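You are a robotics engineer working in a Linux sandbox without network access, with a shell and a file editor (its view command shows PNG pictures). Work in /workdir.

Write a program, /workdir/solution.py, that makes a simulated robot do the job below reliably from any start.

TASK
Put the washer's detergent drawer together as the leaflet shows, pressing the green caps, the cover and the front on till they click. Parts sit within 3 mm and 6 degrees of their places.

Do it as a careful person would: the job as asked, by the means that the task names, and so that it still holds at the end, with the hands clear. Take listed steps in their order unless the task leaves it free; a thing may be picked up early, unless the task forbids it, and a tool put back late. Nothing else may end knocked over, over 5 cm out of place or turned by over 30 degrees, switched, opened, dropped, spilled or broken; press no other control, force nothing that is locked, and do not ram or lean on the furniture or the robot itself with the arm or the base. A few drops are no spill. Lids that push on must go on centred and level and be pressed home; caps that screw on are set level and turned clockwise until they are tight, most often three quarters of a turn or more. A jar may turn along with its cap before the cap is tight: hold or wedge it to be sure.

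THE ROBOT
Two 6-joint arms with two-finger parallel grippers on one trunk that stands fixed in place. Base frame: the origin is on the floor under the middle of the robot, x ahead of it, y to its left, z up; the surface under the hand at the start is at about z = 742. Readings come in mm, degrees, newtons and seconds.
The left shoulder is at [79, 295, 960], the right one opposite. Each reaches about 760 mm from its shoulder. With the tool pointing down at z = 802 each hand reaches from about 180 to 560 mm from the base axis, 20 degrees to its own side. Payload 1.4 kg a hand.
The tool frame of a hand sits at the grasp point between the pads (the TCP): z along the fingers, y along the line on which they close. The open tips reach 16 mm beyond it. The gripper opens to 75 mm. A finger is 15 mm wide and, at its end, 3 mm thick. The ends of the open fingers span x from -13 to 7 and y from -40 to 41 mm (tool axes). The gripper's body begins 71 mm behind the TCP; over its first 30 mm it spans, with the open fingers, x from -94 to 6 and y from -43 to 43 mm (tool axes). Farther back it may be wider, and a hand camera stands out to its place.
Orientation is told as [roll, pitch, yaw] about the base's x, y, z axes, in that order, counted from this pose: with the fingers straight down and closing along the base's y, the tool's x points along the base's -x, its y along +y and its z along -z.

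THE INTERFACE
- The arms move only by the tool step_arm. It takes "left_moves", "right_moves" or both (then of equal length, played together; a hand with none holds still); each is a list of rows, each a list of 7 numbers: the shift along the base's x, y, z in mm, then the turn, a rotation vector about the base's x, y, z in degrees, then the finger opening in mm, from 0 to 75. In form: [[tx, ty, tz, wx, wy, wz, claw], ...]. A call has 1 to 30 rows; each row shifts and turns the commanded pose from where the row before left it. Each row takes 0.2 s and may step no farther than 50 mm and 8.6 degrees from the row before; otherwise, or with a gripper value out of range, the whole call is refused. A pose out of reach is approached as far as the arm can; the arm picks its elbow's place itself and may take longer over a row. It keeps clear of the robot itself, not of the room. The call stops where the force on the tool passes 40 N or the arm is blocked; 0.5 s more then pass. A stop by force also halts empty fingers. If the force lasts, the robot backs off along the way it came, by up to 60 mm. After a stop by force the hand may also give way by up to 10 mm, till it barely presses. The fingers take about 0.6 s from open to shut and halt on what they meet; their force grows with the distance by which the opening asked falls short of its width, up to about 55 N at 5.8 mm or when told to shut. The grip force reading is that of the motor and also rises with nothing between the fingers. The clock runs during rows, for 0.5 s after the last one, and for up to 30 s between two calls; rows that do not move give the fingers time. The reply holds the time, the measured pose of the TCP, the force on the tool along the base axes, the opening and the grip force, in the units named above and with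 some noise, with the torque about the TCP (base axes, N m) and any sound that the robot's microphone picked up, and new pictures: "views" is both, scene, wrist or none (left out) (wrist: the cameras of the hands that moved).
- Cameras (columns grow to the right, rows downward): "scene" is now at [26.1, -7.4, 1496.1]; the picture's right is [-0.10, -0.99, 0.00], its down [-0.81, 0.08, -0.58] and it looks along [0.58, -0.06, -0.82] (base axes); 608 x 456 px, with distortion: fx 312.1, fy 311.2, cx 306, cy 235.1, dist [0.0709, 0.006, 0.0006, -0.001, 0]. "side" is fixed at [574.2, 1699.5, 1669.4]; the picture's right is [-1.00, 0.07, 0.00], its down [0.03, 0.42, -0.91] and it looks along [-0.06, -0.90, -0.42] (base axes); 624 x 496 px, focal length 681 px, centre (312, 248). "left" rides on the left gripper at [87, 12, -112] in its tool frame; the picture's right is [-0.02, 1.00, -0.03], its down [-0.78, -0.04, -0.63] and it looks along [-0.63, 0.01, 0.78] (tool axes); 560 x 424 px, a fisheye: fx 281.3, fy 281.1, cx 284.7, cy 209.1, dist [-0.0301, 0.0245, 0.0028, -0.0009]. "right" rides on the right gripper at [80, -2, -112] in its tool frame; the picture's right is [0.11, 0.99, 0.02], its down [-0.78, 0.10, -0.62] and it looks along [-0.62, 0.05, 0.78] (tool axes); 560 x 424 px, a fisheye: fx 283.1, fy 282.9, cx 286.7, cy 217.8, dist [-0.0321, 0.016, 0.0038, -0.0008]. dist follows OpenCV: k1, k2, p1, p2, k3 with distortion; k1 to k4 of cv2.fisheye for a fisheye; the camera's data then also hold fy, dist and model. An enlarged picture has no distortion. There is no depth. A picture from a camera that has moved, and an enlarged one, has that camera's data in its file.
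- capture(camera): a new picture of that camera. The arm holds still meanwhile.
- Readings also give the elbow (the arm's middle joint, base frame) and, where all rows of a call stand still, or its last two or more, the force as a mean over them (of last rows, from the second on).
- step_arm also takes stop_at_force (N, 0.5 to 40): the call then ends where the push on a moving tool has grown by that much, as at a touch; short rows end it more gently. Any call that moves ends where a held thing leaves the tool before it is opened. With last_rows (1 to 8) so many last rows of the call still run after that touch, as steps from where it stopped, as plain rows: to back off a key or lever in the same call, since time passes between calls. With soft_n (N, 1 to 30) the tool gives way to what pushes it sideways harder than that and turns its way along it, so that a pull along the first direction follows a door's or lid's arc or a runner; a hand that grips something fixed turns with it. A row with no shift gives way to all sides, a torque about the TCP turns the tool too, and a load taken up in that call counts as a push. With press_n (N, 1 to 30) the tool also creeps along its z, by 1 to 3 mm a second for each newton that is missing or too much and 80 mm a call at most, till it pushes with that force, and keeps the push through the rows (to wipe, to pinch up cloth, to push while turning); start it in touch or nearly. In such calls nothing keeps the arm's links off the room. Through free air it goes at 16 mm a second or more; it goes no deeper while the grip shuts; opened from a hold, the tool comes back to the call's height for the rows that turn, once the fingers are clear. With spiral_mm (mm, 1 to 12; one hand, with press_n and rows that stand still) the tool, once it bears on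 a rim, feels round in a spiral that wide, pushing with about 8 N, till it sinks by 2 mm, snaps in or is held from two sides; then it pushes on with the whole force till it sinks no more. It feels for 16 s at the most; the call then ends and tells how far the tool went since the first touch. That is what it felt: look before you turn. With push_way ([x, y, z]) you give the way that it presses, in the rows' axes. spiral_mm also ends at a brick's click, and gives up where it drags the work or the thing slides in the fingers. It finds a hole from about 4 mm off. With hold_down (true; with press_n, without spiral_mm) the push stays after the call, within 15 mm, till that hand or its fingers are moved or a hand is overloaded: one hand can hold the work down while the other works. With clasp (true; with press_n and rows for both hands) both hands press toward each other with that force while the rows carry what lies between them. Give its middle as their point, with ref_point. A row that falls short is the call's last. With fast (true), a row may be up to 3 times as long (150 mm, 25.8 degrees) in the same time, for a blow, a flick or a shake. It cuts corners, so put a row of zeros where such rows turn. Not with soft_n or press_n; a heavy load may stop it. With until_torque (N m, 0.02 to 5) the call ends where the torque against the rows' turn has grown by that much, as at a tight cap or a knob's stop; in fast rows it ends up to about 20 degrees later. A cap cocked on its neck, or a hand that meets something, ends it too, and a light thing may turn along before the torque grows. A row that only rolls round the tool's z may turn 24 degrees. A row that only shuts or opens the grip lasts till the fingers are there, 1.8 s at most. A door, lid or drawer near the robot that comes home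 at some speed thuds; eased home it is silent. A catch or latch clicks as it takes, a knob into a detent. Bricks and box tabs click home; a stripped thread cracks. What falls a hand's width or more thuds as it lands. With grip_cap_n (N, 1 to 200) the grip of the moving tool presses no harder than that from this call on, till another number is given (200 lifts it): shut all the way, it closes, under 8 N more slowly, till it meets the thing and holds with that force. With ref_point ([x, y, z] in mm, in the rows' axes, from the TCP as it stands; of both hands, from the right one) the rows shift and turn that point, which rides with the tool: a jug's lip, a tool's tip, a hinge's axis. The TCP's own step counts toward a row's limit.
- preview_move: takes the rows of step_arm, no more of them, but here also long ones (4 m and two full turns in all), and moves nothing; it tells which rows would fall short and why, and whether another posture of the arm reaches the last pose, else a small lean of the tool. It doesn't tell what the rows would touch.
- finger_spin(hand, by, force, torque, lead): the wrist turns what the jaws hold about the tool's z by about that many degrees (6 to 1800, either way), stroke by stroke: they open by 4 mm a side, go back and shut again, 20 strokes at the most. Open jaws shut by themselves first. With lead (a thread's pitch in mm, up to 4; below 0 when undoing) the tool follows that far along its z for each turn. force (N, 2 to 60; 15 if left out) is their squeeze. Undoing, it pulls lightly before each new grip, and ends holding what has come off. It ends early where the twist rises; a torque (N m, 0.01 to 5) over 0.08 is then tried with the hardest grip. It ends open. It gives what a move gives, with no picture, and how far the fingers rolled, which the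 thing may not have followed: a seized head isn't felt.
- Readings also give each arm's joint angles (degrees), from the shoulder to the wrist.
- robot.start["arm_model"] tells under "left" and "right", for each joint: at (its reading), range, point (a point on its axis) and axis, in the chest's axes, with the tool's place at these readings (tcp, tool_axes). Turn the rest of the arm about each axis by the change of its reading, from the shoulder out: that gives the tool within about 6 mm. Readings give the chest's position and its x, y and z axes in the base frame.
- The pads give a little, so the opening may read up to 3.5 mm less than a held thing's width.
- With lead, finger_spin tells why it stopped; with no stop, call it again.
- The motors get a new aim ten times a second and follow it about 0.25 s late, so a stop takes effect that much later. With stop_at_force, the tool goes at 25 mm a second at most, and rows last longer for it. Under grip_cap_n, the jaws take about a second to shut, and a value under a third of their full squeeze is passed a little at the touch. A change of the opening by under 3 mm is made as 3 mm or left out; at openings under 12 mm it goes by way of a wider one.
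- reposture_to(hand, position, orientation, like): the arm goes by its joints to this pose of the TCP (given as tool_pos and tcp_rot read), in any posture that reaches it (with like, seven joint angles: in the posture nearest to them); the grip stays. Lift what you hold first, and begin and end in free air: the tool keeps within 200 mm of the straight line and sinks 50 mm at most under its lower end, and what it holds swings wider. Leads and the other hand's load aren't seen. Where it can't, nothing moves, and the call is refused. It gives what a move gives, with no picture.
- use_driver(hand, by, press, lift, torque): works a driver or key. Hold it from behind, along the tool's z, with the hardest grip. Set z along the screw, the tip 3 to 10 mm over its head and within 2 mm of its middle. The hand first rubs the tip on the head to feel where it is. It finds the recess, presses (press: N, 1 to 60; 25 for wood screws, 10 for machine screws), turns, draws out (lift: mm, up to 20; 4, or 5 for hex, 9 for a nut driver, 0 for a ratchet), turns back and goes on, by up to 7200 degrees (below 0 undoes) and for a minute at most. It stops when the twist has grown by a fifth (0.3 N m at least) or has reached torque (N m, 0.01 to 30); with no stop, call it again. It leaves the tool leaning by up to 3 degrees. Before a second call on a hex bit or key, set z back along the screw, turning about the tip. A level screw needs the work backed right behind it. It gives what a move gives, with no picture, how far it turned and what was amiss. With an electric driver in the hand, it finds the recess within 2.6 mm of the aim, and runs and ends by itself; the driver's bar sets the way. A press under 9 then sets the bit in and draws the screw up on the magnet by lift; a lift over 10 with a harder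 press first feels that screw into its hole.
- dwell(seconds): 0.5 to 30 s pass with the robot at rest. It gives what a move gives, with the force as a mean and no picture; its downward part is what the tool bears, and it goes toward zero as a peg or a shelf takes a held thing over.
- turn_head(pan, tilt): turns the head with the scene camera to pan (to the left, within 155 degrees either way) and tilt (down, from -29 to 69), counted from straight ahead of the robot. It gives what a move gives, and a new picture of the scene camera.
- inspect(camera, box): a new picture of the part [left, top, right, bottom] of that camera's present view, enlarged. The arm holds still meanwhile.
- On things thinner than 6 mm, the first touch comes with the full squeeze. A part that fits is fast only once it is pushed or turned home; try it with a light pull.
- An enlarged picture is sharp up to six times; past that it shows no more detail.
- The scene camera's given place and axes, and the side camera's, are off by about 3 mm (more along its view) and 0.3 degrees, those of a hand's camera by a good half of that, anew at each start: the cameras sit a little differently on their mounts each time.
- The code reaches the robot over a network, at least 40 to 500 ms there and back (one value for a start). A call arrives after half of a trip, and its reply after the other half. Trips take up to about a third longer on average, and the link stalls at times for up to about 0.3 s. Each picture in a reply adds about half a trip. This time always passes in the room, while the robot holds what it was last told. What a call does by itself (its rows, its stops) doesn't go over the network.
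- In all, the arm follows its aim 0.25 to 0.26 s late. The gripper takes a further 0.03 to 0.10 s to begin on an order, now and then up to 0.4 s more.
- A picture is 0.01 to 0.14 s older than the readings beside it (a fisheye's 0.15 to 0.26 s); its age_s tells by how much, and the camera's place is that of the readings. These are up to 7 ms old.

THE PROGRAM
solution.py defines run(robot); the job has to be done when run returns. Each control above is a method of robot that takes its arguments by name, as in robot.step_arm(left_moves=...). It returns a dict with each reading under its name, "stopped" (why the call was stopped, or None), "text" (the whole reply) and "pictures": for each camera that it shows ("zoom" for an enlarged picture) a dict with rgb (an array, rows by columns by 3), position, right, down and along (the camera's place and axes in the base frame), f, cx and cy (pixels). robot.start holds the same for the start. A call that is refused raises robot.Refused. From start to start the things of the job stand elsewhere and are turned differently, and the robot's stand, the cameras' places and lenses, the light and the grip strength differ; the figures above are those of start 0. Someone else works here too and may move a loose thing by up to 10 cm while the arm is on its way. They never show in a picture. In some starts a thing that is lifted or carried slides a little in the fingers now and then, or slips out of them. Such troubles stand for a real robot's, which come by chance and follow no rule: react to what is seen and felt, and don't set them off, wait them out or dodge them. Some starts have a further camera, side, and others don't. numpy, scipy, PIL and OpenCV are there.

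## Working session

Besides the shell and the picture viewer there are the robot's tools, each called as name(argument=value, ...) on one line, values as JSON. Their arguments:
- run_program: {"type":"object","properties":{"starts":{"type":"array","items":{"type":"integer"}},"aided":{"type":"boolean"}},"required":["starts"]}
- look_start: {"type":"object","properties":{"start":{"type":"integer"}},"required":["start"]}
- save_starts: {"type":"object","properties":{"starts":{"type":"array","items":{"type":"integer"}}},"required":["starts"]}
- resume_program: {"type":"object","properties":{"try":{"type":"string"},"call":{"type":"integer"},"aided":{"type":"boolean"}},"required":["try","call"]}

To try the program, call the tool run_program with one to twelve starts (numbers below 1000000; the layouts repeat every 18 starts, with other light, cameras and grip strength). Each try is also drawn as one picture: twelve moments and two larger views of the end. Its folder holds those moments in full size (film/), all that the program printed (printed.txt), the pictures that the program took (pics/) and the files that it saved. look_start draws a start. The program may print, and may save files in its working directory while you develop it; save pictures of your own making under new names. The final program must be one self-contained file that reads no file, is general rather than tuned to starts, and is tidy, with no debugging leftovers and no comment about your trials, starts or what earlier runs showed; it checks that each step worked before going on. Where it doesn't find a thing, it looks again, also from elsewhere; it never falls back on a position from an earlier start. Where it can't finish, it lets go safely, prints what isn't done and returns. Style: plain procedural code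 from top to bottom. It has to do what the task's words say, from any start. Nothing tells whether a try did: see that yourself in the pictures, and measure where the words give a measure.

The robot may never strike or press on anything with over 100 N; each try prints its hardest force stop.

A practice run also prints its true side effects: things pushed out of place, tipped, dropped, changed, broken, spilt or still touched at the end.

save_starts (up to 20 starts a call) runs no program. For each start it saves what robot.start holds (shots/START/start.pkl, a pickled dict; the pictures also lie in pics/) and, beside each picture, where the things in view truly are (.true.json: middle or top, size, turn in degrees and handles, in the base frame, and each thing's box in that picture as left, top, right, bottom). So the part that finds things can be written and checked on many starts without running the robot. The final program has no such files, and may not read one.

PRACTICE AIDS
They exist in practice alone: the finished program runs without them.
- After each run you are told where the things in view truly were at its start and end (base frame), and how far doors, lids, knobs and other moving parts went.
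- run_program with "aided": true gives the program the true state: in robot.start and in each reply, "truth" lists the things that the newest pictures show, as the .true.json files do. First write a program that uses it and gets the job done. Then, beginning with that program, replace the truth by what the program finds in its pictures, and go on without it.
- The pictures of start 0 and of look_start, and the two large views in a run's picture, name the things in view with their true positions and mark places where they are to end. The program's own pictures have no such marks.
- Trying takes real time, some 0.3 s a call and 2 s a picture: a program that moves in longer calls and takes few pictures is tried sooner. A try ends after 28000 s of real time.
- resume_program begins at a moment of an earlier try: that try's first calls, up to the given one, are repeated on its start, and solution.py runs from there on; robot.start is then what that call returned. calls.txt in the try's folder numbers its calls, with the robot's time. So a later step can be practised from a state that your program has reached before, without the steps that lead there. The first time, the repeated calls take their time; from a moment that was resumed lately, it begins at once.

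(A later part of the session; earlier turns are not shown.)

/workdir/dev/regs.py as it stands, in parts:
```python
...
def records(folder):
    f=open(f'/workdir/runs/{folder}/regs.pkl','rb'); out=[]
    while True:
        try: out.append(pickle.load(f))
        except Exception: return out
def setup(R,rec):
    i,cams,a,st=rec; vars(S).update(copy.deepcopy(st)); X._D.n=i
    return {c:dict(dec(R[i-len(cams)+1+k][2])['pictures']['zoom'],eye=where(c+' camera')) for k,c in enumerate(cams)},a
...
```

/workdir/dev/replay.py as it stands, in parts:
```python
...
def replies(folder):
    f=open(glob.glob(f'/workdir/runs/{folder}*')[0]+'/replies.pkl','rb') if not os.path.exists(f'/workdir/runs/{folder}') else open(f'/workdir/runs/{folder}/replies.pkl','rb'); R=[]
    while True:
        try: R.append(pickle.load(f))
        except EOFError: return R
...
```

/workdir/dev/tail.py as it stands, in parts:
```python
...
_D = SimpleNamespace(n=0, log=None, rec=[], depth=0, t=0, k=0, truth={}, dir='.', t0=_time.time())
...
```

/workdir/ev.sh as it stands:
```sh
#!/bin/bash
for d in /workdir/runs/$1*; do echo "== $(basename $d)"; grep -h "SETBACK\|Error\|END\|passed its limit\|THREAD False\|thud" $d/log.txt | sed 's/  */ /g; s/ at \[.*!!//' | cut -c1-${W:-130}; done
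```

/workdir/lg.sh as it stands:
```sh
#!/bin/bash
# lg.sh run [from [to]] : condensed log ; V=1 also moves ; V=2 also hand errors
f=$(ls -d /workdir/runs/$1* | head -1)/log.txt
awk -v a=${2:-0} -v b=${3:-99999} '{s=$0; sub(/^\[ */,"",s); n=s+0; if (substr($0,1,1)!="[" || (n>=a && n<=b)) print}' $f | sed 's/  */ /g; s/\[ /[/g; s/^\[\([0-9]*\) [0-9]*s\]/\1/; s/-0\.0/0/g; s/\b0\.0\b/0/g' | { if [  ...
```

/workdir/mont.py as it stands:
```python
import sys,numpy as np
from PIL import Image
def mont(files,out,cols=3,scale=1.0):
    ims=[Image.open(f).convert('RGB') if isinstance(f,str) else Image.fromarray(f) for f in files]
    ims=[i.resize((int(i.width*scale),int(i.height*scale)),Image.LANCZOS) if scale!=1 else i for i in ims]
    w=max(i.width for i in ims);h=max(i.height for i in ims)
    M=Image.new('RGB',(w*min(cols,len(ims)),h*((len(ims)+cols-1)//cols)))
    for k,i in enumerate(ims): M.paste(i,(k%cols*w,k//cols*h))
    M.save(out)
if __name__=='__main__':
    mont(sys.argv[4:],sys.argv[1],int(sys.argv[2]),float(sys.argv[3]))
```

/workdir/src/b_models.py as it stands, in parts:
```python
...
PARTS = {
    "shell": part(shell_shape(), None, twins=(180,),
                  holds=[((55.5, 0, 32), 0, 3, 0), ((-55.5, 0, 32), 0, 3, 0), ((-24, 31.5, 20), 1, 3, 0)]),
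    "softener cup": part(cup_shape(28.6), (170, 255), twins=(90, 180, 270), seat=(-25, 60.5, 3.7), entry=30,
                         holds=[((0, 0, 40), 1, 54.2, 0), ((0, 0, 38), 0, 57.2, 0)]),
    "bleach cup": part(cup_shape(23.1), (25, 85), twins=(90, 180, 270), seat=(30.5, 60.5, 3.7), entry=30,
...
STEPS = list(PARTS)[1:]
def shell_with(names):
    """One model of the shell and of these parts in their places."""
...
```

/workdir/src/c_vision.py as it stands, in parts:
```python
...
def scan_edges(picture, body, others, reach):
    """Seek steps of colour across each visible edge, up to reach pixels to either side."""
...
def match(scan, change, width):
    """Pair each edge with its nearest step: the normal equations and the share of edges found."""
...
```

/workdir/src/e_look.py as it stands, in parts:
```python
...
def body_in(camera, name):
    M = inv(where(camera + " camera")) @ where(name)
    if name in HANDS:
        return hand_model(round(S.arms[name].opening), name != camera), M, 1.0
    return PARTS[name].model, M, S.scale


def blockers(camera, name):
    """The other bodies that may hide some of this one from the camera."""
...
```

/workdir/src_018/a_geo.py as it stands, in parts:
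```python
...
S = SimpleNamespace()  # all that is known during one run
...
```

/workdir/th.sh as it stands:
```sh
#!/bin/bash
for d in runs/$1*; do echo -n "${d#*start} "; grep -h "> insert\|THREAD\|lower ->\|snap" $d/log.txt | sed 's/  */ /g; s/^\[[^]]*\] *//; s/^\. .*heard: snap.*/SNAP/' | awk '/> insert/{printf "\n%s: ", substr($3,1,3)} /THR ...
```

```bash
cd /workdir && cp -r src src_020 && ./ev.sh 020; ./th.sh 020; grep -c unjam runs/020_start*/log.txt; cat runs/020_start*/printed.txt | sort | uniq -c | sort -rn | head -20 | cut -c1-150
```

```text
== 020_start49
[352 768s] END cpu 150s wall 1253s
== 020_start50
[104 233s] SETBACK pick the bleach cup is not where it was expected
[364 711s] END cpu 171s wall 1209s
== 020_start51
[354 739s] END cpu 175s wall 1285s
== 020_start54
[ 81 196s] SETBACK fit_part the softener cup had to be set down for a new grip
[375 768s] END cpu 140s wall 1195s
== 020_start55
[363 806s] END cpu 162s wall 1338s
== 020_start56
[ 40 115s] SETBACK pick the shell is not where it was expected
[ 59 180s] SETBACK pick the fingers missed the shell
[367 705s] END cpu 165s wall 1209s
== 020_start58
[246 618s] THREAD False 17 [ 0.8 -3.7 15.9 -0.4] [ 0.5 -3.4 15.7 -0.1] [ 0.7 -3.3 15.6 -0.1] [ 1.0 -3.1 15.1 0.0] [ 1.1 -2.8 15.1 
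[266 679s] THREAD False 16 [-1.2 0.1 7.0 -0.2] [-0.5 -0.0 6.3 -0.2] [-0.4 -0.0 5.5 -0.1] [-0.4 0.1 5.5 -0.1] [ 0.1 0.2 5.5 -0.1] [
[287 740s] THREAD False 17 [-0.3 1.7 7.2 0.1] [0.0 1.7 7.1 0.1] [0.2 1.7 6.7 0.1] [0.3 1.8 6.2 0.1] [0.5 1.9 6.2 0.1] [1.1 1.9 6.0
[288 742s] SETBACK insert the cover does not go in
[436 1124s] END cpu 218s wall 1746s
== 020_start60
[ 42 128s] SETBACK pick the shell is not where it was expected
[319 706s] SETBACK drive the left hand did not arrive
[382 844s] END cpu 202s wall 1428s
== 020_start61
[355 771s] END cpu 147s wall 1257s
== 020_start62
[ 84 219s] SETBACK fit_part the softener cup had to be set down for a new grip
[149 348s] SETBACK fit_part the bleach cup had to be set down for a new grip
[294 628s] SETBACK pick the arms are in each other's way
[415 883s] END cpu 156s wall 1315s
== 020_start64
[ 40 119s] SETBACK pick the shell is not where it was expected
[ 93 243s] SETBACK fit_part the softener cup had to be set down for a new grip
[381 755s] END cpu 168s wall 1271s
== 020_start71
[ 28 79s] SETBACK calibrate the shell has been moved
[389 820s] END cpu 186s wall 1343s
49 |sof: T4 1.1 |ble: T6 1.2 |fir: T4 1.2 * 1.8 |sec: T4 1.0 * -0.4 |cov: T5 * -0.1 |sie: T4 0.7 |gat: T8 1.0 |fro: T4 * -2.1 
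50 |sof: T6 1.3 |ble: T4 1.4 |fir: T4 * 1.5 |sec: T5 2.8 * 3.0 |cov: T5 * 0.4 |sie: T6 1.1 |gat: T6 0.4 |fro: T6 * 0.3 
51 |sof: T4 0.8 |ble: T5 -0.1 |fir: T7 1.2 * -1.1 |sec: T5 * 0.7 |cov: T4 * 1.7 |sie: T5 1.0 |gat: T9 1.0 |fro: T8 * 0.2 
54 |sof: T6 0.1 |ble: T4 0.2 |fir: T4 * 0.9 |sec: T4 * -0.6 |cov: T6 * 1.0 |sie: T5 2.3 |gat: T4 0.8 |fro: T5 * -0.4 
55 |sof: T4 0.6 |ble: T5 1.7 |fir: T6 -0.2 * 0.7 |sec: T4 2.9 * 0.7 |cov: T4 * 0.5 |sie: T5 -0.2 |gat: T6 0.3 |fro: T9 * -3.8 
56 |sof: T4 1.5 |ble: T4 1.1 |fir: T5 1.3 * 0.4 |sec: T4 * 0.5 |cov: T5 * 0.2 |sie: T4 0.3 |gat: T4 1.9 |fro: T4 * 0.5 
58 |sof: T6 0.9 |ble: T6 2.3 |fir: T4 * 0.4 |sec: T4 1.3 * -0.7 |cov: F17 F16 F17 |cov: T4 * 0.6 |sie: T4 0.8 |gat: T8 0.1 |fro: T10 * -0.2 
60 |sof: T6 1.1 |ble: T5 1.2 |fir: T13 1.2 3.6 * 0.7 |sec: T6 3.6 * 2.5 |cov: T4 * 0.4 |sie: T4 0.7 |gat: |gat: T6 1.4 |fro: T4 * -0.2 
61 |sof: T4 0.9 |ble: T4 1.1 |fir: T6 4.2 * 2.5 |sec: T4 1.0 * -1.3 |cov: T5 * 0.1 |sie: T5 0.8 |gat: T5 1.0 |fro: T12 * 1.4 
62 |sof: T5 1.6 |ble: T4 1.1 |fir: T4 * 0.7 |sec: T4 * -0.1 |cov: T6 * 0.2 |sie: T4 4.4 -0.8 |gat: T8 0.6 |fro: T4 * -0.8 
64 |sof: T4 0.3 |ble: T6 1.0 |fir: T4 * 0.4 |sec: T4 1.7 * 0.9 |cov: T5 * 1.1 |sie: T5 1.1 |gat: T4 -0.3 |fro: T4 * 1.0 
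71 |sof: T4 1.1 |ble: T7 1.4 |fir: T7 3.6 7.8 * 5.3 |sec: T7 0.8 * 4.8 |cov: T4 * 0.5 |sie: T7 0.8 |gat: T4 0.8 |fro: T4 * -0.9 
runs/020_start49/log.txt:1
runs/020_start50/log.txt:0
runs/020_start51/log.txt:0
runs/020_start54/log.txt:1
runs/020_start55/log.txt:2
runs/020_start56/log.txt:0
runs/020_start58/log.txt:2
runs/020_start60/log.txt:0
runs/020_start61/log.txt:1
runs/020_start62/log.txt:2
runs/020_start64/log.txt:2
runs/020_start71/log.txt:0
      1 calls 436 cpu 218s wall 1746s
      1 calls 415 cpu 156s wall 1315s
      1 calls 389 cpu 186s wall 1343s
      1 calls 382 cpu 202s wall 1428s
      1 calls 381 cpu 168s wall 1271s
      1 calls 375 cpu 140s wall 1195s
      1 calls 367 cpu 165s wall 1209s
      1 calls 364 cpu 171s wall 1209s
      1 calls 363 cpu 162s wall 1338s
      1 calls 355 cpu 147s wall 1257s
      1 calls 354 cpu 175s wall 1285s
      1 calls 352 cpu 150s wall 1253s
```

View /workdir/runs/020_start58/film.png

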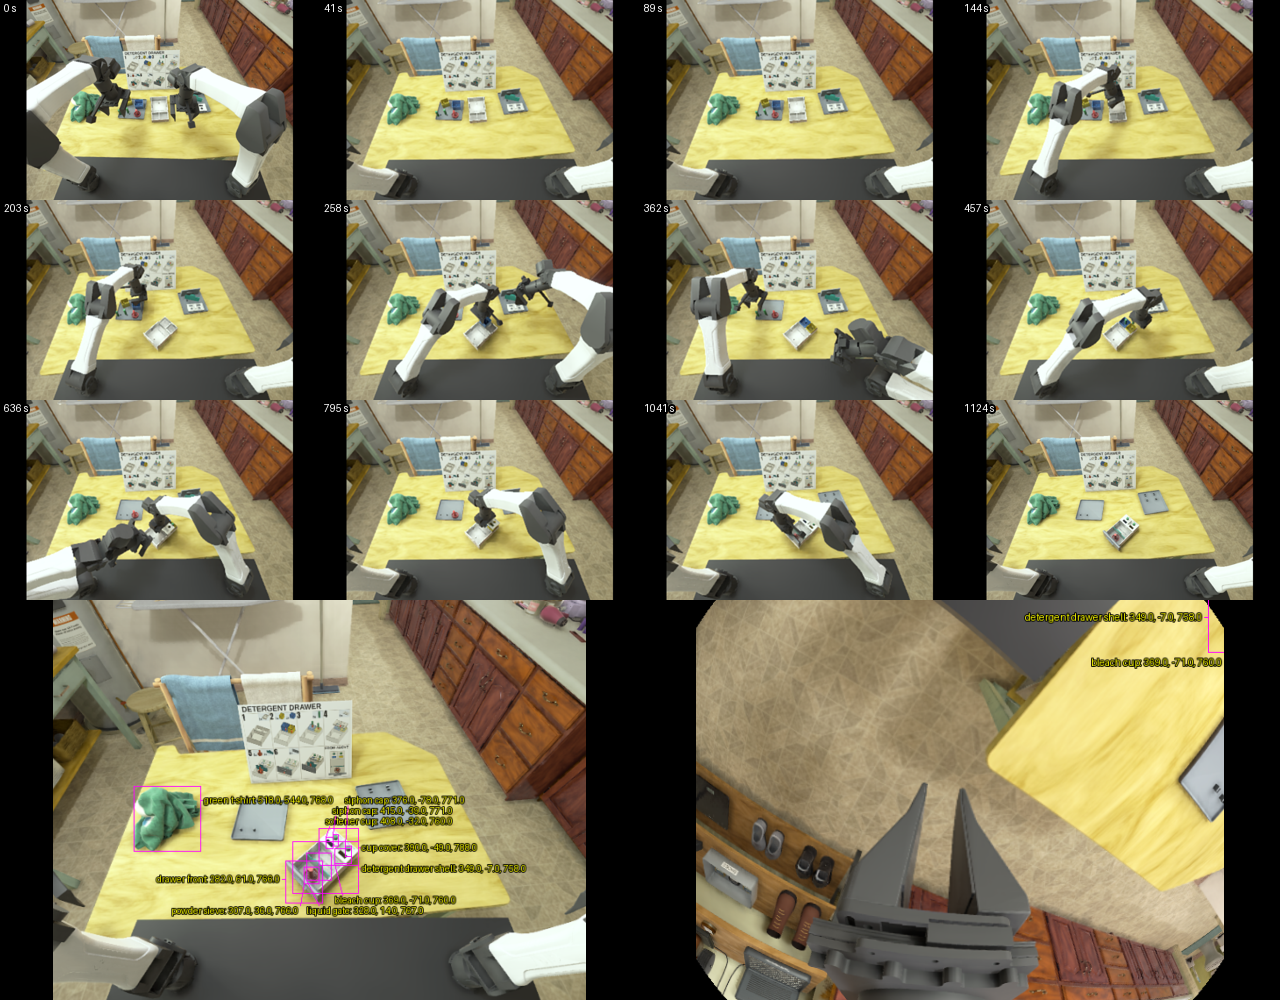

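```bash
cd /workdir && W=230 ./lg.sh 020_start58 205 312
```

```text
206 REG ['right', 'left'] {'shell': 0.77, 'bleach cup': 0.83, 'second cap': 0.83} (1.5s)
206 shell [335.1 6.2 737.7 0.1 0 -135.8] moved [0.5 -0.5 0 0.1 0.1 0]
206 bleach cup [356.4 -56.5 741.0 0.5 -0.4 -136.6] moved [-1.1 0 -1.0 0.2 -0.4 -0.6] VS SEAT [-1.5 0.5 -0.4 0.4 -0.4 -0.8]
206 second cap [363.0 -64.3 748.5 0.9 0.6 -136.6] moved [0.7 0.4 0.3 0.4 0.9 0] VS SEAT [0.7 0.4 0.3 0.4 0.9 0]
206 > fit_part cover
206 PLAN right cost 2 lean 0 w 5 pick 0/25 put 2/15 end [376.3 -36.3 779.8 0.1 0 -135.8]
206 > pick cover
210 REG ['right'] {'cover': 0.87} (0.2s)
210 cover [526.2 -238.8 743.3 0 0.2 96.2] moved [0.3 -0.2 0 0 0.1 0.3]
212 REG ['right'] {'cover': 0.86} (0.2s)
212 cover [526.4 -238.8 743.3 0 0.2 96.3] moved [0.2 0 0 0.1 0 0.1]
221 REG ['right'] {'cover': 0.92} (0.2s)
221 cover [523.1 -238.7 761.1 0.6 0.1 96.4] moved [-0.7 0 -3.1 0 -0.1 0]
221 > insert cover
223 plan_watch (array([226.7, 95.2, 936.8]), array([-54.6, -38.6, 139.3, 27.8, -7.5, -5.9])) (0.7s)
226 REG ['left', 'right'] {'shell': 0.68, 'cover': 0.83} (7.1s)
226 shell [334.4 7.8 737.5 0.6 -0.2 -136.8] moved [-0.7 1.6 -0.2 -0.5 -0.1 -1.0]
226 cover [385.4 -53.8 821.5 -0.6 0.5 -137.4] moved [0.1 0 -0.2 0.2 0.1 0.1] VS SEAT [5.4 21.4 41.1 -1.2 0.7 -0.6]
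229 REG ['left', 'right'] {'shell': 0.69, 'cover': 0.86} (2.8s)
229 shell [334.7 8.5 737.0 0.4 -0.1 -136.5] moved [0.3 0.6 -0.5 0.2 0 0.3]
229 cover [373.2 -40.9 812.3 1.7 -1.1 -137.8] moved [0 0 0.1 0 0 0] VS SEAT [6.2 3.6 32.9 1.3 -1.0 -1.3]
246 THREAD False 17 [0.8 -3.7 15.9 -0.4] [0.5 -3.4 15.7 -0.1] [0.7 -3.3 15.6 -0.1] [1.0 -3.1 15.1 0] [1.1 -2.8 15.1 0] [1.8 -2.7 15.1 0.1] [2.0 -2.1 15.2 0.1] [2.5 -2.0 15.1 0.4] [2.8 -1.4 15.0 0.4] [2.1 -0.1 14.9 -0.3] [3.6 -1.2 
250 REG ['left', 'right'] {'shell': 0.66, 'cover': 0.84} (3.3s)
250 shell [337.2 8.4 736.5 0.3 -0.2 -136.3] moved [2.5 -0.1 -0.5 0 0.2 0.2]
250 cover [368.8 -32.3 811.7 2.4 0.5 -137.0] moved [0.5 0 -0.2 0 1.5 0] VS SEAT [5.5 -7.6 32.9 2.1 0.7 -0.7]
266 THREAD False 16 [-1.2 0.1 7.0 -0.2] [-0.5 0 6.3 -0.2] [-0.4 0 5.5 -0.1] [-0.4 0.1 5.5 -0.1] [0.1 0.2 5.5 -0.1] [0.6 0.9 5.5 0] [1.4 1.3 5.3 0.1] [2.3 2.5 5.3 0.1] [1.8 2.8 5.2 0] [2.4 2.0 5.2 0] [1.4 1.3 5.1 0.7] [2.2 2.5 5.2 
270 REG ['left', 'right'] {'shell': 0.61, 'cover': 0.81} (2.9s)
270 shell [339.9 5.7 736.0 0.1 -0.2 -136.0] moved [2.8 -2.7 -0.4 0.2 0.1 0.3]
270 cover [373.2 -35.7 804.8 0.3 -0.5 -137.6] moved [-0.2 0 -0.1 0 -0.5 0] VS SEAT [4.9 -6.4 26.7 0.2 -0.3 -1.6]
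287 THREAD False 17 [-0.3 1.7 7.2 0.1] [0 1.7 7.1 0.1] [0.2 1.7 6.7 0.1] [0.3 1.8 6.2 0.1] [0.5 1.9 6.2 0.1] [1.1 1.9 6.0 0.1] [1.1 2.2 5.9 0.1] [1.3 1.7 5.9 0.2] [1.3 1.8 5.9 0.2] [1.3 1.9 6.0 -0.1] [1.5 1.2 6.0 0] [1.1 0.8 5.7 0
288 SETBACK insert the cover does not go in
288 > locate shell
293 CONFIRM shell scene [] [0.79, 0.46, 0.79, 0.45] [347.3 -4.7 737.7 0.1 0.1 -135.3] 0.980 o293_shell.jpg (0.6s)
296 search shell 1 (26.7s)
297 CONFIRM shell scene [0.82, 0.53, 0.5, 0.37, 0.36] [0.83, 0.5, 0.83, 0.51] [347.3 -4.7 737.6 0 0.1 -135.3] 0.980 o297_shell.jpg (0.6s)
297 > fit_part cover
297 > insert cover
298 plan_watch (array([265.6, 133.9, 923.9]), array([-52.9, -32.1, 138.4, 28.4, -28.9, -25.6])) (0.9s)
301 REG ['left', 'right'] {'shell': 0.77, 'cover': 0.82} (4.6s)
301 shell [347.6 -4.4 737.5 0.2 0 -135.5] moved [0.4 0.3 -0.1 -0.2 0 -0.3]
301 cover [385.6 -47.7 817.5 1.8 -0.1 -137.2] moved [-0.3 0 0 -0.1 -0.5 -0.1] VS SEAT [3.3 -1.5 37.9 1.7 -0.1 -1.7]
304 REG ['left', 'right'] {'shell': 0.77, 'cover': 0.83} (2.4s)
304 shell [347.7 -4.5 737.5 0.1 0 -135.6] moved [0.1 -0.1 0 0 0 -0.1]
304 cover [386.3 -45.2 809.1 1.1 0.3 -136.1] moved [0 0 0.1 0 0.1 0] VS SEAT [1.0 -3.1 29.4 0.9 0.3 -0.5]
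308 THREAD True 4 [0.4 0.5 3.8 0.1] [-1.3 -1.3 -8.0 0.1]
311 REG ['left', 'right'] {'shell': 0.76, 'cover': 0.91} (2.7s)
311 shell [347.6 -4.5 737.5 0.1 0 -135.6] moved [-0.1 0 0 0 0 0]
311 cover [388.5 -48.1 786.5 -0.1 -0.4 -135.5] moved [0 0 0 0 -0.1 0] VS SEAT [1.3 0.6 6.8 -0.2 -0.4 0.2]
312 . r 12 [-0.7 0.1 -40.1] at [388.4 -51.5 802.0] F [4.0 6.2 1.8] o 4.0 58.6 {'stop_at_force': 14} !! heard: snap | stopped in row 11 (right hand)
312 lower -> 0.6185598988970469
312 > release right 15
```

```bash
cd /workdir/runs/020_start58 && python3 ../../mont.py /tmp/m.png 1 0.8 o226_cover.jpg o229_cover.jpg; cd /workdir; V=2 W=200 ./lg.sh 020_start58 221 230
```

```text
221 REG ['right'] {'cover': 0.92} (0.2s)
221 right moved [0 0 0 0 0 0] err [-3.7 3.1 4.4 -2.3 0.6 1.8]
221 cover [523.1 -238.7 761.1 0.6 0.1 96.4] moved [-0.7 0 -3.1 0 -0.1 0]
221 > insert cover
222 . r 30 [-156.2 197.7 47.5] at [371.6 -40.5 837.9] F [-0.5 -0.7 1.4] o 4.0 57.9 
223 . r 1 [0 0 0] at [371.6 -40.6 837.9] F [0 -0.5 0.5] o 4.0 58.1 
223 plan_watch (array([226.7, 95.2, 936.8]), array([-54.6, -38.6, 139.3, 27.8, -7.5, -5.9])) (0.7s)
224 . l 28 [86.7 -422.2 -18.1] at [239.7 95.6 926.2] F [-0.5 1.9 -1.1] o 74.8 0.1 
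226 REG ['left', 'right'] {'shell': 0.68, 'cover': 0.83} (7.1s)
226 left moved [-2.1 -1.7 4.5 0.5 -0.7 -1.3] err [-12.5 -4.2 9.3 0.6 -5.1 -7.6]
226 right moved [11.6 -15.2 4.4 1.4 1.1 -0.1] err [12.2 -15.9 9.4 -0.9 -0.1 1.6]
226 shell [334.4 7.8 737.5 0.6 -0.2 -136.8] moved [-0.7 1.6 -0.2 -0.5 -0.1 -1.0]
226 cover [385.4 -53.8 821.5 -0.6 0.5 -137.4] moved [0.1 0 -0.2 0.2 0.1 0.1] VS SEAT [5.4 21.4 41.1 -1.2 0.7 -0.6]
227 . r 5 [-12.7 18.0 -14.3] at [357.8 -24.3 824.5] F [-1.6 -3.0 0.9] o 4.0 58.3 
229 REG ['left', 'right'] {'shell': 0.69, 'cover': 0.86} (2.8s)
229 left moved [-0.1 -0.2 -0.1 0.2 0 0.2] err [-12.6 -4.4 9.2 0.8 -5.0 -7.5]
229 right moved [0.7 -2.5 3.9 -0.8 0.1 -0.5] err [13.6 -18.1 13.7 -1.7 0 1.1]
229 shell [334.7 8.5 737.0 0.4 -0.1 -136.5] moved [0.3 0.6 -0.5 0.2 0 0.3]
229 cover [373.2 -40.9 812.3 1.7 -1.1 -137.8] moved [0 0 0.1 0 0 0] VS SEAT [6.2 3.6 32.9 1.3 -1.0 -1.3]
230 . r 3 [1.1 4.7 -9.7] at [359.5 -21.0 823.4] F [-1.0 -0.8 4.8] o 4.0 57.5 
```

View /tmp/m.png

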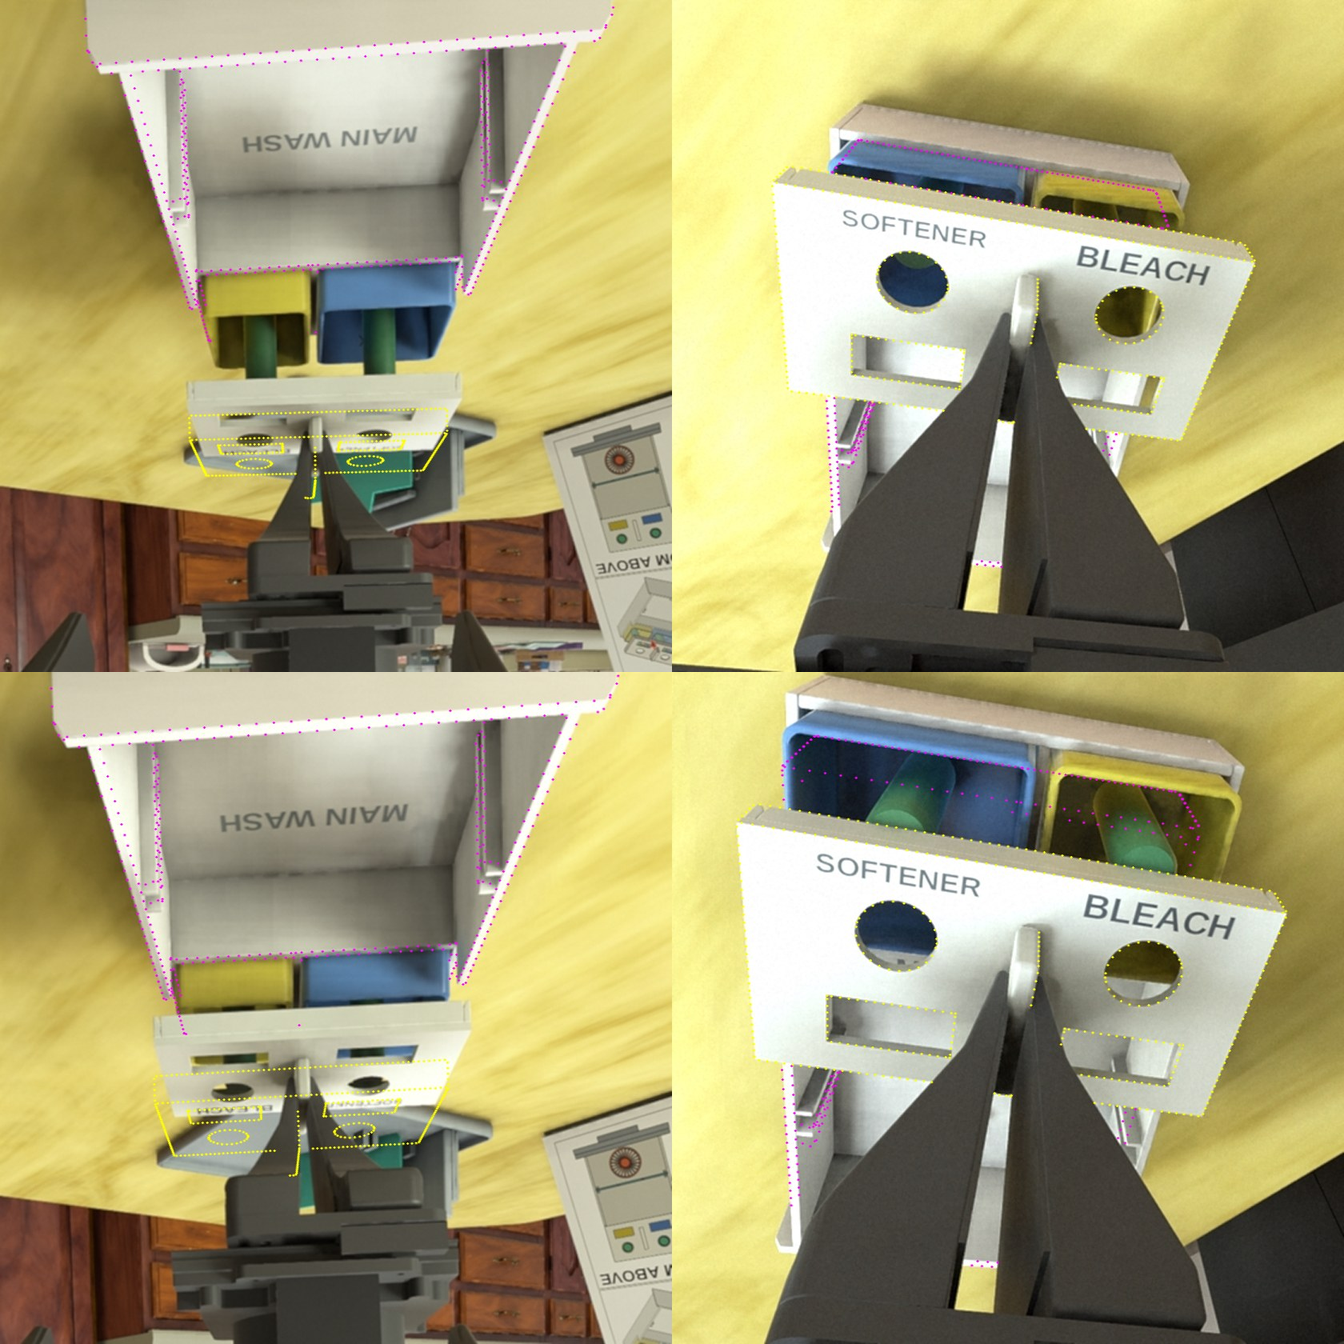

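```bash
cd /workdir && cat dev/regs.py dev/t_regs2.py dev/replay.py
```

```text
from replay import *
import copy,time
def records(folder):
    f=open(f'/workdir/runs/{folder}/regs.pkl','rb'); out=[]
    while True:
        try: out.append(pickle.load(f))
        except Exception: return out
def setup(R,rec):
    i,cams,a,st=rec; vars(S).update(copy.deepcopy(st)); X._D.n=i
    return {c:dict(dec(R[i-len(cams)+1+k][2])['pictures']['zoom'],eye=where(c+' camera')) for k,c in enumerate(cams)},a
if __name__=='__main__':
    R=replies(sys.argv[1])
    for rec in records(sys.argv[1]):
        if str(rec[0]) in sys.argv[2:]:
            pics,a=setup(R,rec); X.register(pics,*a)
from regs import *
X._D.log=open('/dev/null','w'); reg=X.register
comp=shell_with(STEPS[2:7]); rng=np.random.default_rng(1)
f0=X.fit; tr=[]
def f(p,b,d,o=(),t=1):
    r=f0(p,b,d,o,t); tr.append('%.2f(%d,%.0f)'%(r[0],t,size(diff(r[1][1],b[1])[:3]))); return r
X.fit=f
for fo,i,nm in (('45',326,'gate'),('47',319,'gate'),('46',327,'front'),('47',352,'front')):
    fo='019_start'+fo; R=replies(fo); rec=[r for r in records(fo) if r[0]==i][0]
    for k in range(6):
        pics,a=setup(R,rec); n=STEPS.index(nm); PARTS['shell'].model=shell_with(STEPS[2:n]); X._D.n=i*10+k
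        for m in STEPS[2:n]: del S.frames[m]
        if k:
            for m in (*HANDS,nm):
                d=usual_doubt(m); S.frames[m]=S.frames[m][0],nudge(S.frames[m][1],rng.multivariate_normal(np.zeros(6),d))
        tr.clear(); sh=reg(pics,*a); print(fo[-2:],i,k,X._p6(inv(seat_of(nm))@where(nm)),*tr,100*np.array(list(sh.values())))
"""Offline: replays recorded replies (ignores the arguments). usage: Replay(folder, n) continues after call n"""
import sys,pickle,glob,os; sys.path[:0]=['/workdir','/workdir/dev']
import numpy as np, cv2, solution as X
from solution import *
def replies(folder):
    f=open(glob.glob(f'/workdir/runs/{folder}*')[0]+'/replies.pkl','rb') if not os.path.exists(f'/workdir/runs/{folder}') else open(f'/workdir/runs/{folder}/replies.pkl','rb'); R=[]
    while True:
        try: R.append(pickle.load(f))
        except EOFError: return R
def dec(r): return {**r,'pictures':{c:{**p,'rgb':cv2.imdecode(p['rgb'],1)} for c,p in r['pictures'].items()}}
class Done(Exception): pass
class Replay:
    class Refused(Exception): pass
    def __init__(s,folder,n=0): s.R=replies(folder); s.i=n; s.start=dec(s.R[n][2])
    def __getattr__(s,name):
        def call(**k):
            s.i+=1
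            if s.i>=len(s.R): raise Done('end of record')
            if s.R[s.i][0]!=name: raise Done(f'diverged at {s.i}: {name} vs {s.R[s.i][0]}')
            return dec(s.R[s.i][2])
        return call
os.makedirs('/tmp/o',exist_ok=True); X._D.dir='/tmp/o'; X._D.log=sys.stdout
if __name__=='__main__':
    try: X._run(X._Proxy(Replay(sys.argv[1])))
    except Done as e: print(e)
```

```bash
cd /workdir && V=1 W=250 ./lg.sh 020_start60 314 326; V=1 W=220 ./lg.sh 020_start56 36 66
```

```text
314 . r 6 [0.2 0.7 24.9] at [488.1 -173.8 817.1] F [-0.2 0 -0.6] o 2.1 53.2 
315 REG ['right'] {'gate': 0.72} (0.4s)
315 gate [479.5 -186.2 756.5 -1.1 -0.7 -91.0] moved [0 0 0.7 0 0.1 0]
315 > insert gate
316 . l 30 [-139.7 451.1 115.2] at [155.5 520.6 947.6] F [2.1 1.2 -0.9] o 23.9 0.1 
317 . l 1 [0 0 0] at [155.6 520.6 947.5] F [0.8 1.1 0.6] o 23.9 0.1 
318 . r 23 [-172.6 240.3 48.5] at [318.2 66.8 873.3] F [-5.6 -7.7 -0.2] o 2.1 53.0 
318 plan_watch (array([222.8, 227.7, 963.5]), array([-30.0, -51.6, 129.5, 63.1, -9.6, -11.6])) (0.6s)
319 . l 21 [69.9 -295.8 14.6] at [243.5 263.4 966.7] F [0.3 1.0 0] o 74.5 0.1 !! left hand out of reach, approached as far as the arm can: row 15 (row 15: the arm would meet the robot's body; short by 10.0 mm and 3.0 degrees)
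319 SETBACK drive the left hand did not arrive
319 > locate shell
320 . l 19 [-91.5 256.8 -16.9] at [151.9 519.8 948.4] F [-0.2 -1.2 -1.1] o 74.5 0.1 
321 . r 18 [6.0 -371.0 11.7] at [322.4 -302.2 882.2] F [5.2 -0.2 0] o 2.1 52.8 
322 CONFIRM shell scene [] [0.81, 0.44, 0.81, 0.43] [334.4 32.3 738.5 0 0 -135.6] 0.966 o322_shell.jpg (0.5s)
322 > fit_part gate
322 > insert gate
323 . r 18 [-7.0 371.6 -11.7] at [315.9 68.8 872.8] F [1.8 1.4 1.8] o 2.1 52.8 
323 plan_watch (array([148.2, 186.3, 963.8]), array([-24.6, -47.4, 125.8, 82.4, 35.8, 59.1])) (0.6s)
324 . l 30 [-2.3 -337.9 14.7] at [150.5 182.6 964.2] F [0.1 1.1 0.3] o 74.5 0 
325 . l 1 [0 0 0] at [150.6 182.6 964.2] F [0.8 1.3 1.6] o 74.5 0.1 
36 CONFIRM front scene [] [0.49, 0.36, 0.49, 0.35] [398.7 -244.7 756.2 -0.7 0.5 -178.7] 0.969 o036_front.jpg (0.4s)
36 > move_shell
37 plan_bench left cost 21 lean 7 w 3 pick 4/23 put 2/13 end [340.0 45.0 751.6 0 0 45.0] (2.7s)
37 PLAN left cost 21 lean 7 w 3 pick 4/23 put 2/13 end [340.0 45.0 751.6 0 0 45.0]
37 > pick shell
38 . l 30 [397.1 -366.4 -90.1] at [546.8 154.4 860.9] F [1.6 -0.5 1.3] o 75.0 0 
39 REG ['left'] {'shell': 0} (1.7s)
39 shell [542.0 110.2 751.5 0.3 0 91.7] moved [0 0 0 0 0 0]
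40 REG ['left'] {'shell': 0} (3.1s)
40 shell [542.0 110.2 751.5 0.3 0 91.7] moved [0 0 0 0 0 0]
40 SETBACK pick the shell is not where it was expected
40 > let_go
41 . l 30 [-397.1 366.4 90.1] at [150.7 519.3 949.8] F [2.8 2.3 0.9] o 75.0 0 
42 . l 2 [0 0 0] at [150.8 519.2 949.7] F [1.0 1.5 0.2] o 75.0 0.2 
42 > locate shell
43 CONFIRM shell scene [] [0.17, 0.14, 0.17, 0.14] [536.7 108.2 752.0 0 -0.2 88.9] 0.969 o043_shell.jpg (0.6s)
46 search shell 1 (30.3s)
47 CONFIRM shell scene [0.82, 0.49, 0.47, 0.44, 0.44] [0.83, 0.37, 0.83, 0.37] [481.4 46.4 750.7 0.2 0.1 91.5] 0.969 o047_shell.jpg (0.6s)
47 > move_shell
48 plan_bench left cost 18 lean 0 w 3 pick 0/23 put 0/13 end [340.0 45.0 751.6 0 0 45.0] (2.5s)
48 PLAN left cost 18 lean 0 w 3 pick 0/23 put 0/13 end [340.0 45.0 751.6 0 0 45.0]
48 > pick shell
49 . l 30 [336.4 -430.7 -92.9] at [486.8 90.0 859.6] F [-3.8 1.9 -0.4] o 75.0 0.1 
50 REG ['left'] {'shell': 0.87} (0.2s)
50 shell [481.5 46.3 750.7 0.2 0.1 91.5] moved [0.1 -0.1 0 0 0 0]
51 . l 5 [1.4 -1.8 -29.9] at [489.1 86.6 830.5] F [4.6 -1.9 2.5] o 40.0 0 
52 REG ['left'] {'shell': 0.89} (0.2s)
52 shell [481.2 46.0 750.6 0.2 0.1 91.6] moved [-0.2 -0.3 -0.1 0 0 0]
53 . l 2 [-2.2 -0.8 -7.4] at [483.3 87.9 815.7] F [-7.0 4.4 -0.5] o 23.0 0.1 
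54 . l 2 [1.9 -1.0 -3.0] at [486.7 86.4 815.1] F [-3.7 2.2 -0.7] o 23.0 0 
55 . l 3 [0 -0.2 -11.9] at [488.0 85.0 807.9] F [-2.2 1.2 -0.1] o 23.0 0.1 
56 . l 3 [-0.7 0.7 -8.8] at [486.6 85.4 797.9] F [-11.4 6.2 1.2] o 23.0 0 
57 . l 2 [0.1 0.4 -4.9] at [487.1 85.8 793.7] F [0.3 0.1 0] o 11.0 0.1 
58 . l 4 [0 0 0] at [487.6 86.0 793.5] F [1.3 -2.1 1.5] o 6.0 60.1 {'grip_cap_n': 200} 
59 . l 4 [0 0 0] at [487.2 86.7 793.7] F [-3.5 2.8 -0.3] o 22.8 0.1 {'grip_cap_n': 200} 
59 SETBACK pick the fingers missed the shell
59 > let_go
60 . l 30 [-238.9 435.7 165.7] at [247.7 520.8 954.2] F [3.9 3.9 1.9] o 22.8 0 
61 . l 8 [-97.9 -2.2 -6.9] at [150.4 519.5 949.1] F [0.9 1.8 1.1] o 22.8 0 
61 > locate shell
62 CONFIRM shell scene [] [0.84, 0.37, 0.84, 0.36] [484.0 46.5 750.5 0.2 0 94.1] 0.969 o062_shell.jpg (0.6s)
62 > move_shell
63 plan_bench left cost 18 lean 0 w 3 pick 0/23 put 0/13 end [340.0 45.0 751.6 0 0 45.0] (2.5s)
63 PLAN left cost 18 lean 0 w 3 pick 0/23 put 0/13 end [340.0 45.0 751.6 0 0 45.0]
63 > pick shell
64 . l 30 [336.5 -430.9 -93.1] at [487.4 89.2 858.4] F [-3.5 2.0 0.2] o 74.8 0.1 
65 REG ['left'] {'shell': 0.88} (0.2s)
65 shell [484.1 46.4 750.5 0.2 0 94.1] moved [0.1 0 0 0 0 0]
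66 . l 5 [1.1 -1.2 -29.3] at [487.8 86.4 831.8] F [-1.2 0.6 1.0] o 39.6 0.1 
```

```bash
cd /workdir && cat > dev/t_pairs.py <<'E'
from regs import *
import inspect
X._D.log=open('/dev/null','w'); reg=inspect.unwrap(X.register)
from functools import lru_cache
@lru_cache(None)
def comp(n): return shell_with([s for s in STEPS[:n] if 'cup' not in s] if n>=5 else [])
def model_for():
    gone=[s for s in STEPS if s not in S.frames]
    PARTS['shell'].model=comp(len(gone) if len(gone)<8 else 0)
if __name__=='__main__':
  for fo in sys.argv[1:]:
    R=replies(fo)
    for rec in records(fo):
        if len(rec[1])<2 or rec[0]<30: continue
        pics,a=setup(R,rec); model_for(); reg(pics,*a); out=[]
        for c in pics:
            for n in a[0]:
                sc=scan_edges(pics[c],body_in(c,n),blockers(c,n),6)
                out.append((c[0]+':'+n[:6],match(sc,np.zeros(7),1)[2] if sc else -1,len(sc.J) if sc else 0))
        if any(0<=o[1]<0.58 for o in out): print(fo[-2:],rec[0],' '.join('%s %.2f/%d'%o for o in out),flush=True)
E
cd dev; (python3 t_pairs.py 020_start{49,50,51,54,55,56} > /tmp/p1.txt &  python3 t_pairs.py 020_start{58,60,61,62,64,71} > /tmp/p2.txt; wait); cat /tmp/p1.txt /tmp/p2.txt | cut -c1-170
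```

```text
Still running in the background as job /tmp/bash_jobs.1000/eb80856e022b (pid 6962).
```

```bash
cat /tmp/p1.txt /tmp/p2.txt | wc -l; cat /tmp/p1.txt /tmp/p2.txt | python3 -c "
import sys,re
for l in sys.stdin:
    p=re.findall(r'(\w:[\w ]+?) (-?[\d.]+)/(\d+)',l); print(l[:6],' '.join(f'{a}{b}/{c}' for a,b,c in p if 0<=float(b)<0.58),end=' | ')
"
```

```text
6
49 344 l:front0.56/285 | 58 226 l:cover0.20/411 | 58 229 l:cover0.23/408 | 58 250 l:cover0.17/410 r:shell0.56/236 | 58 270 l:cover0.12/408 r:shell0.57/243 | 61 158 r:first 0.51/57 | 
```

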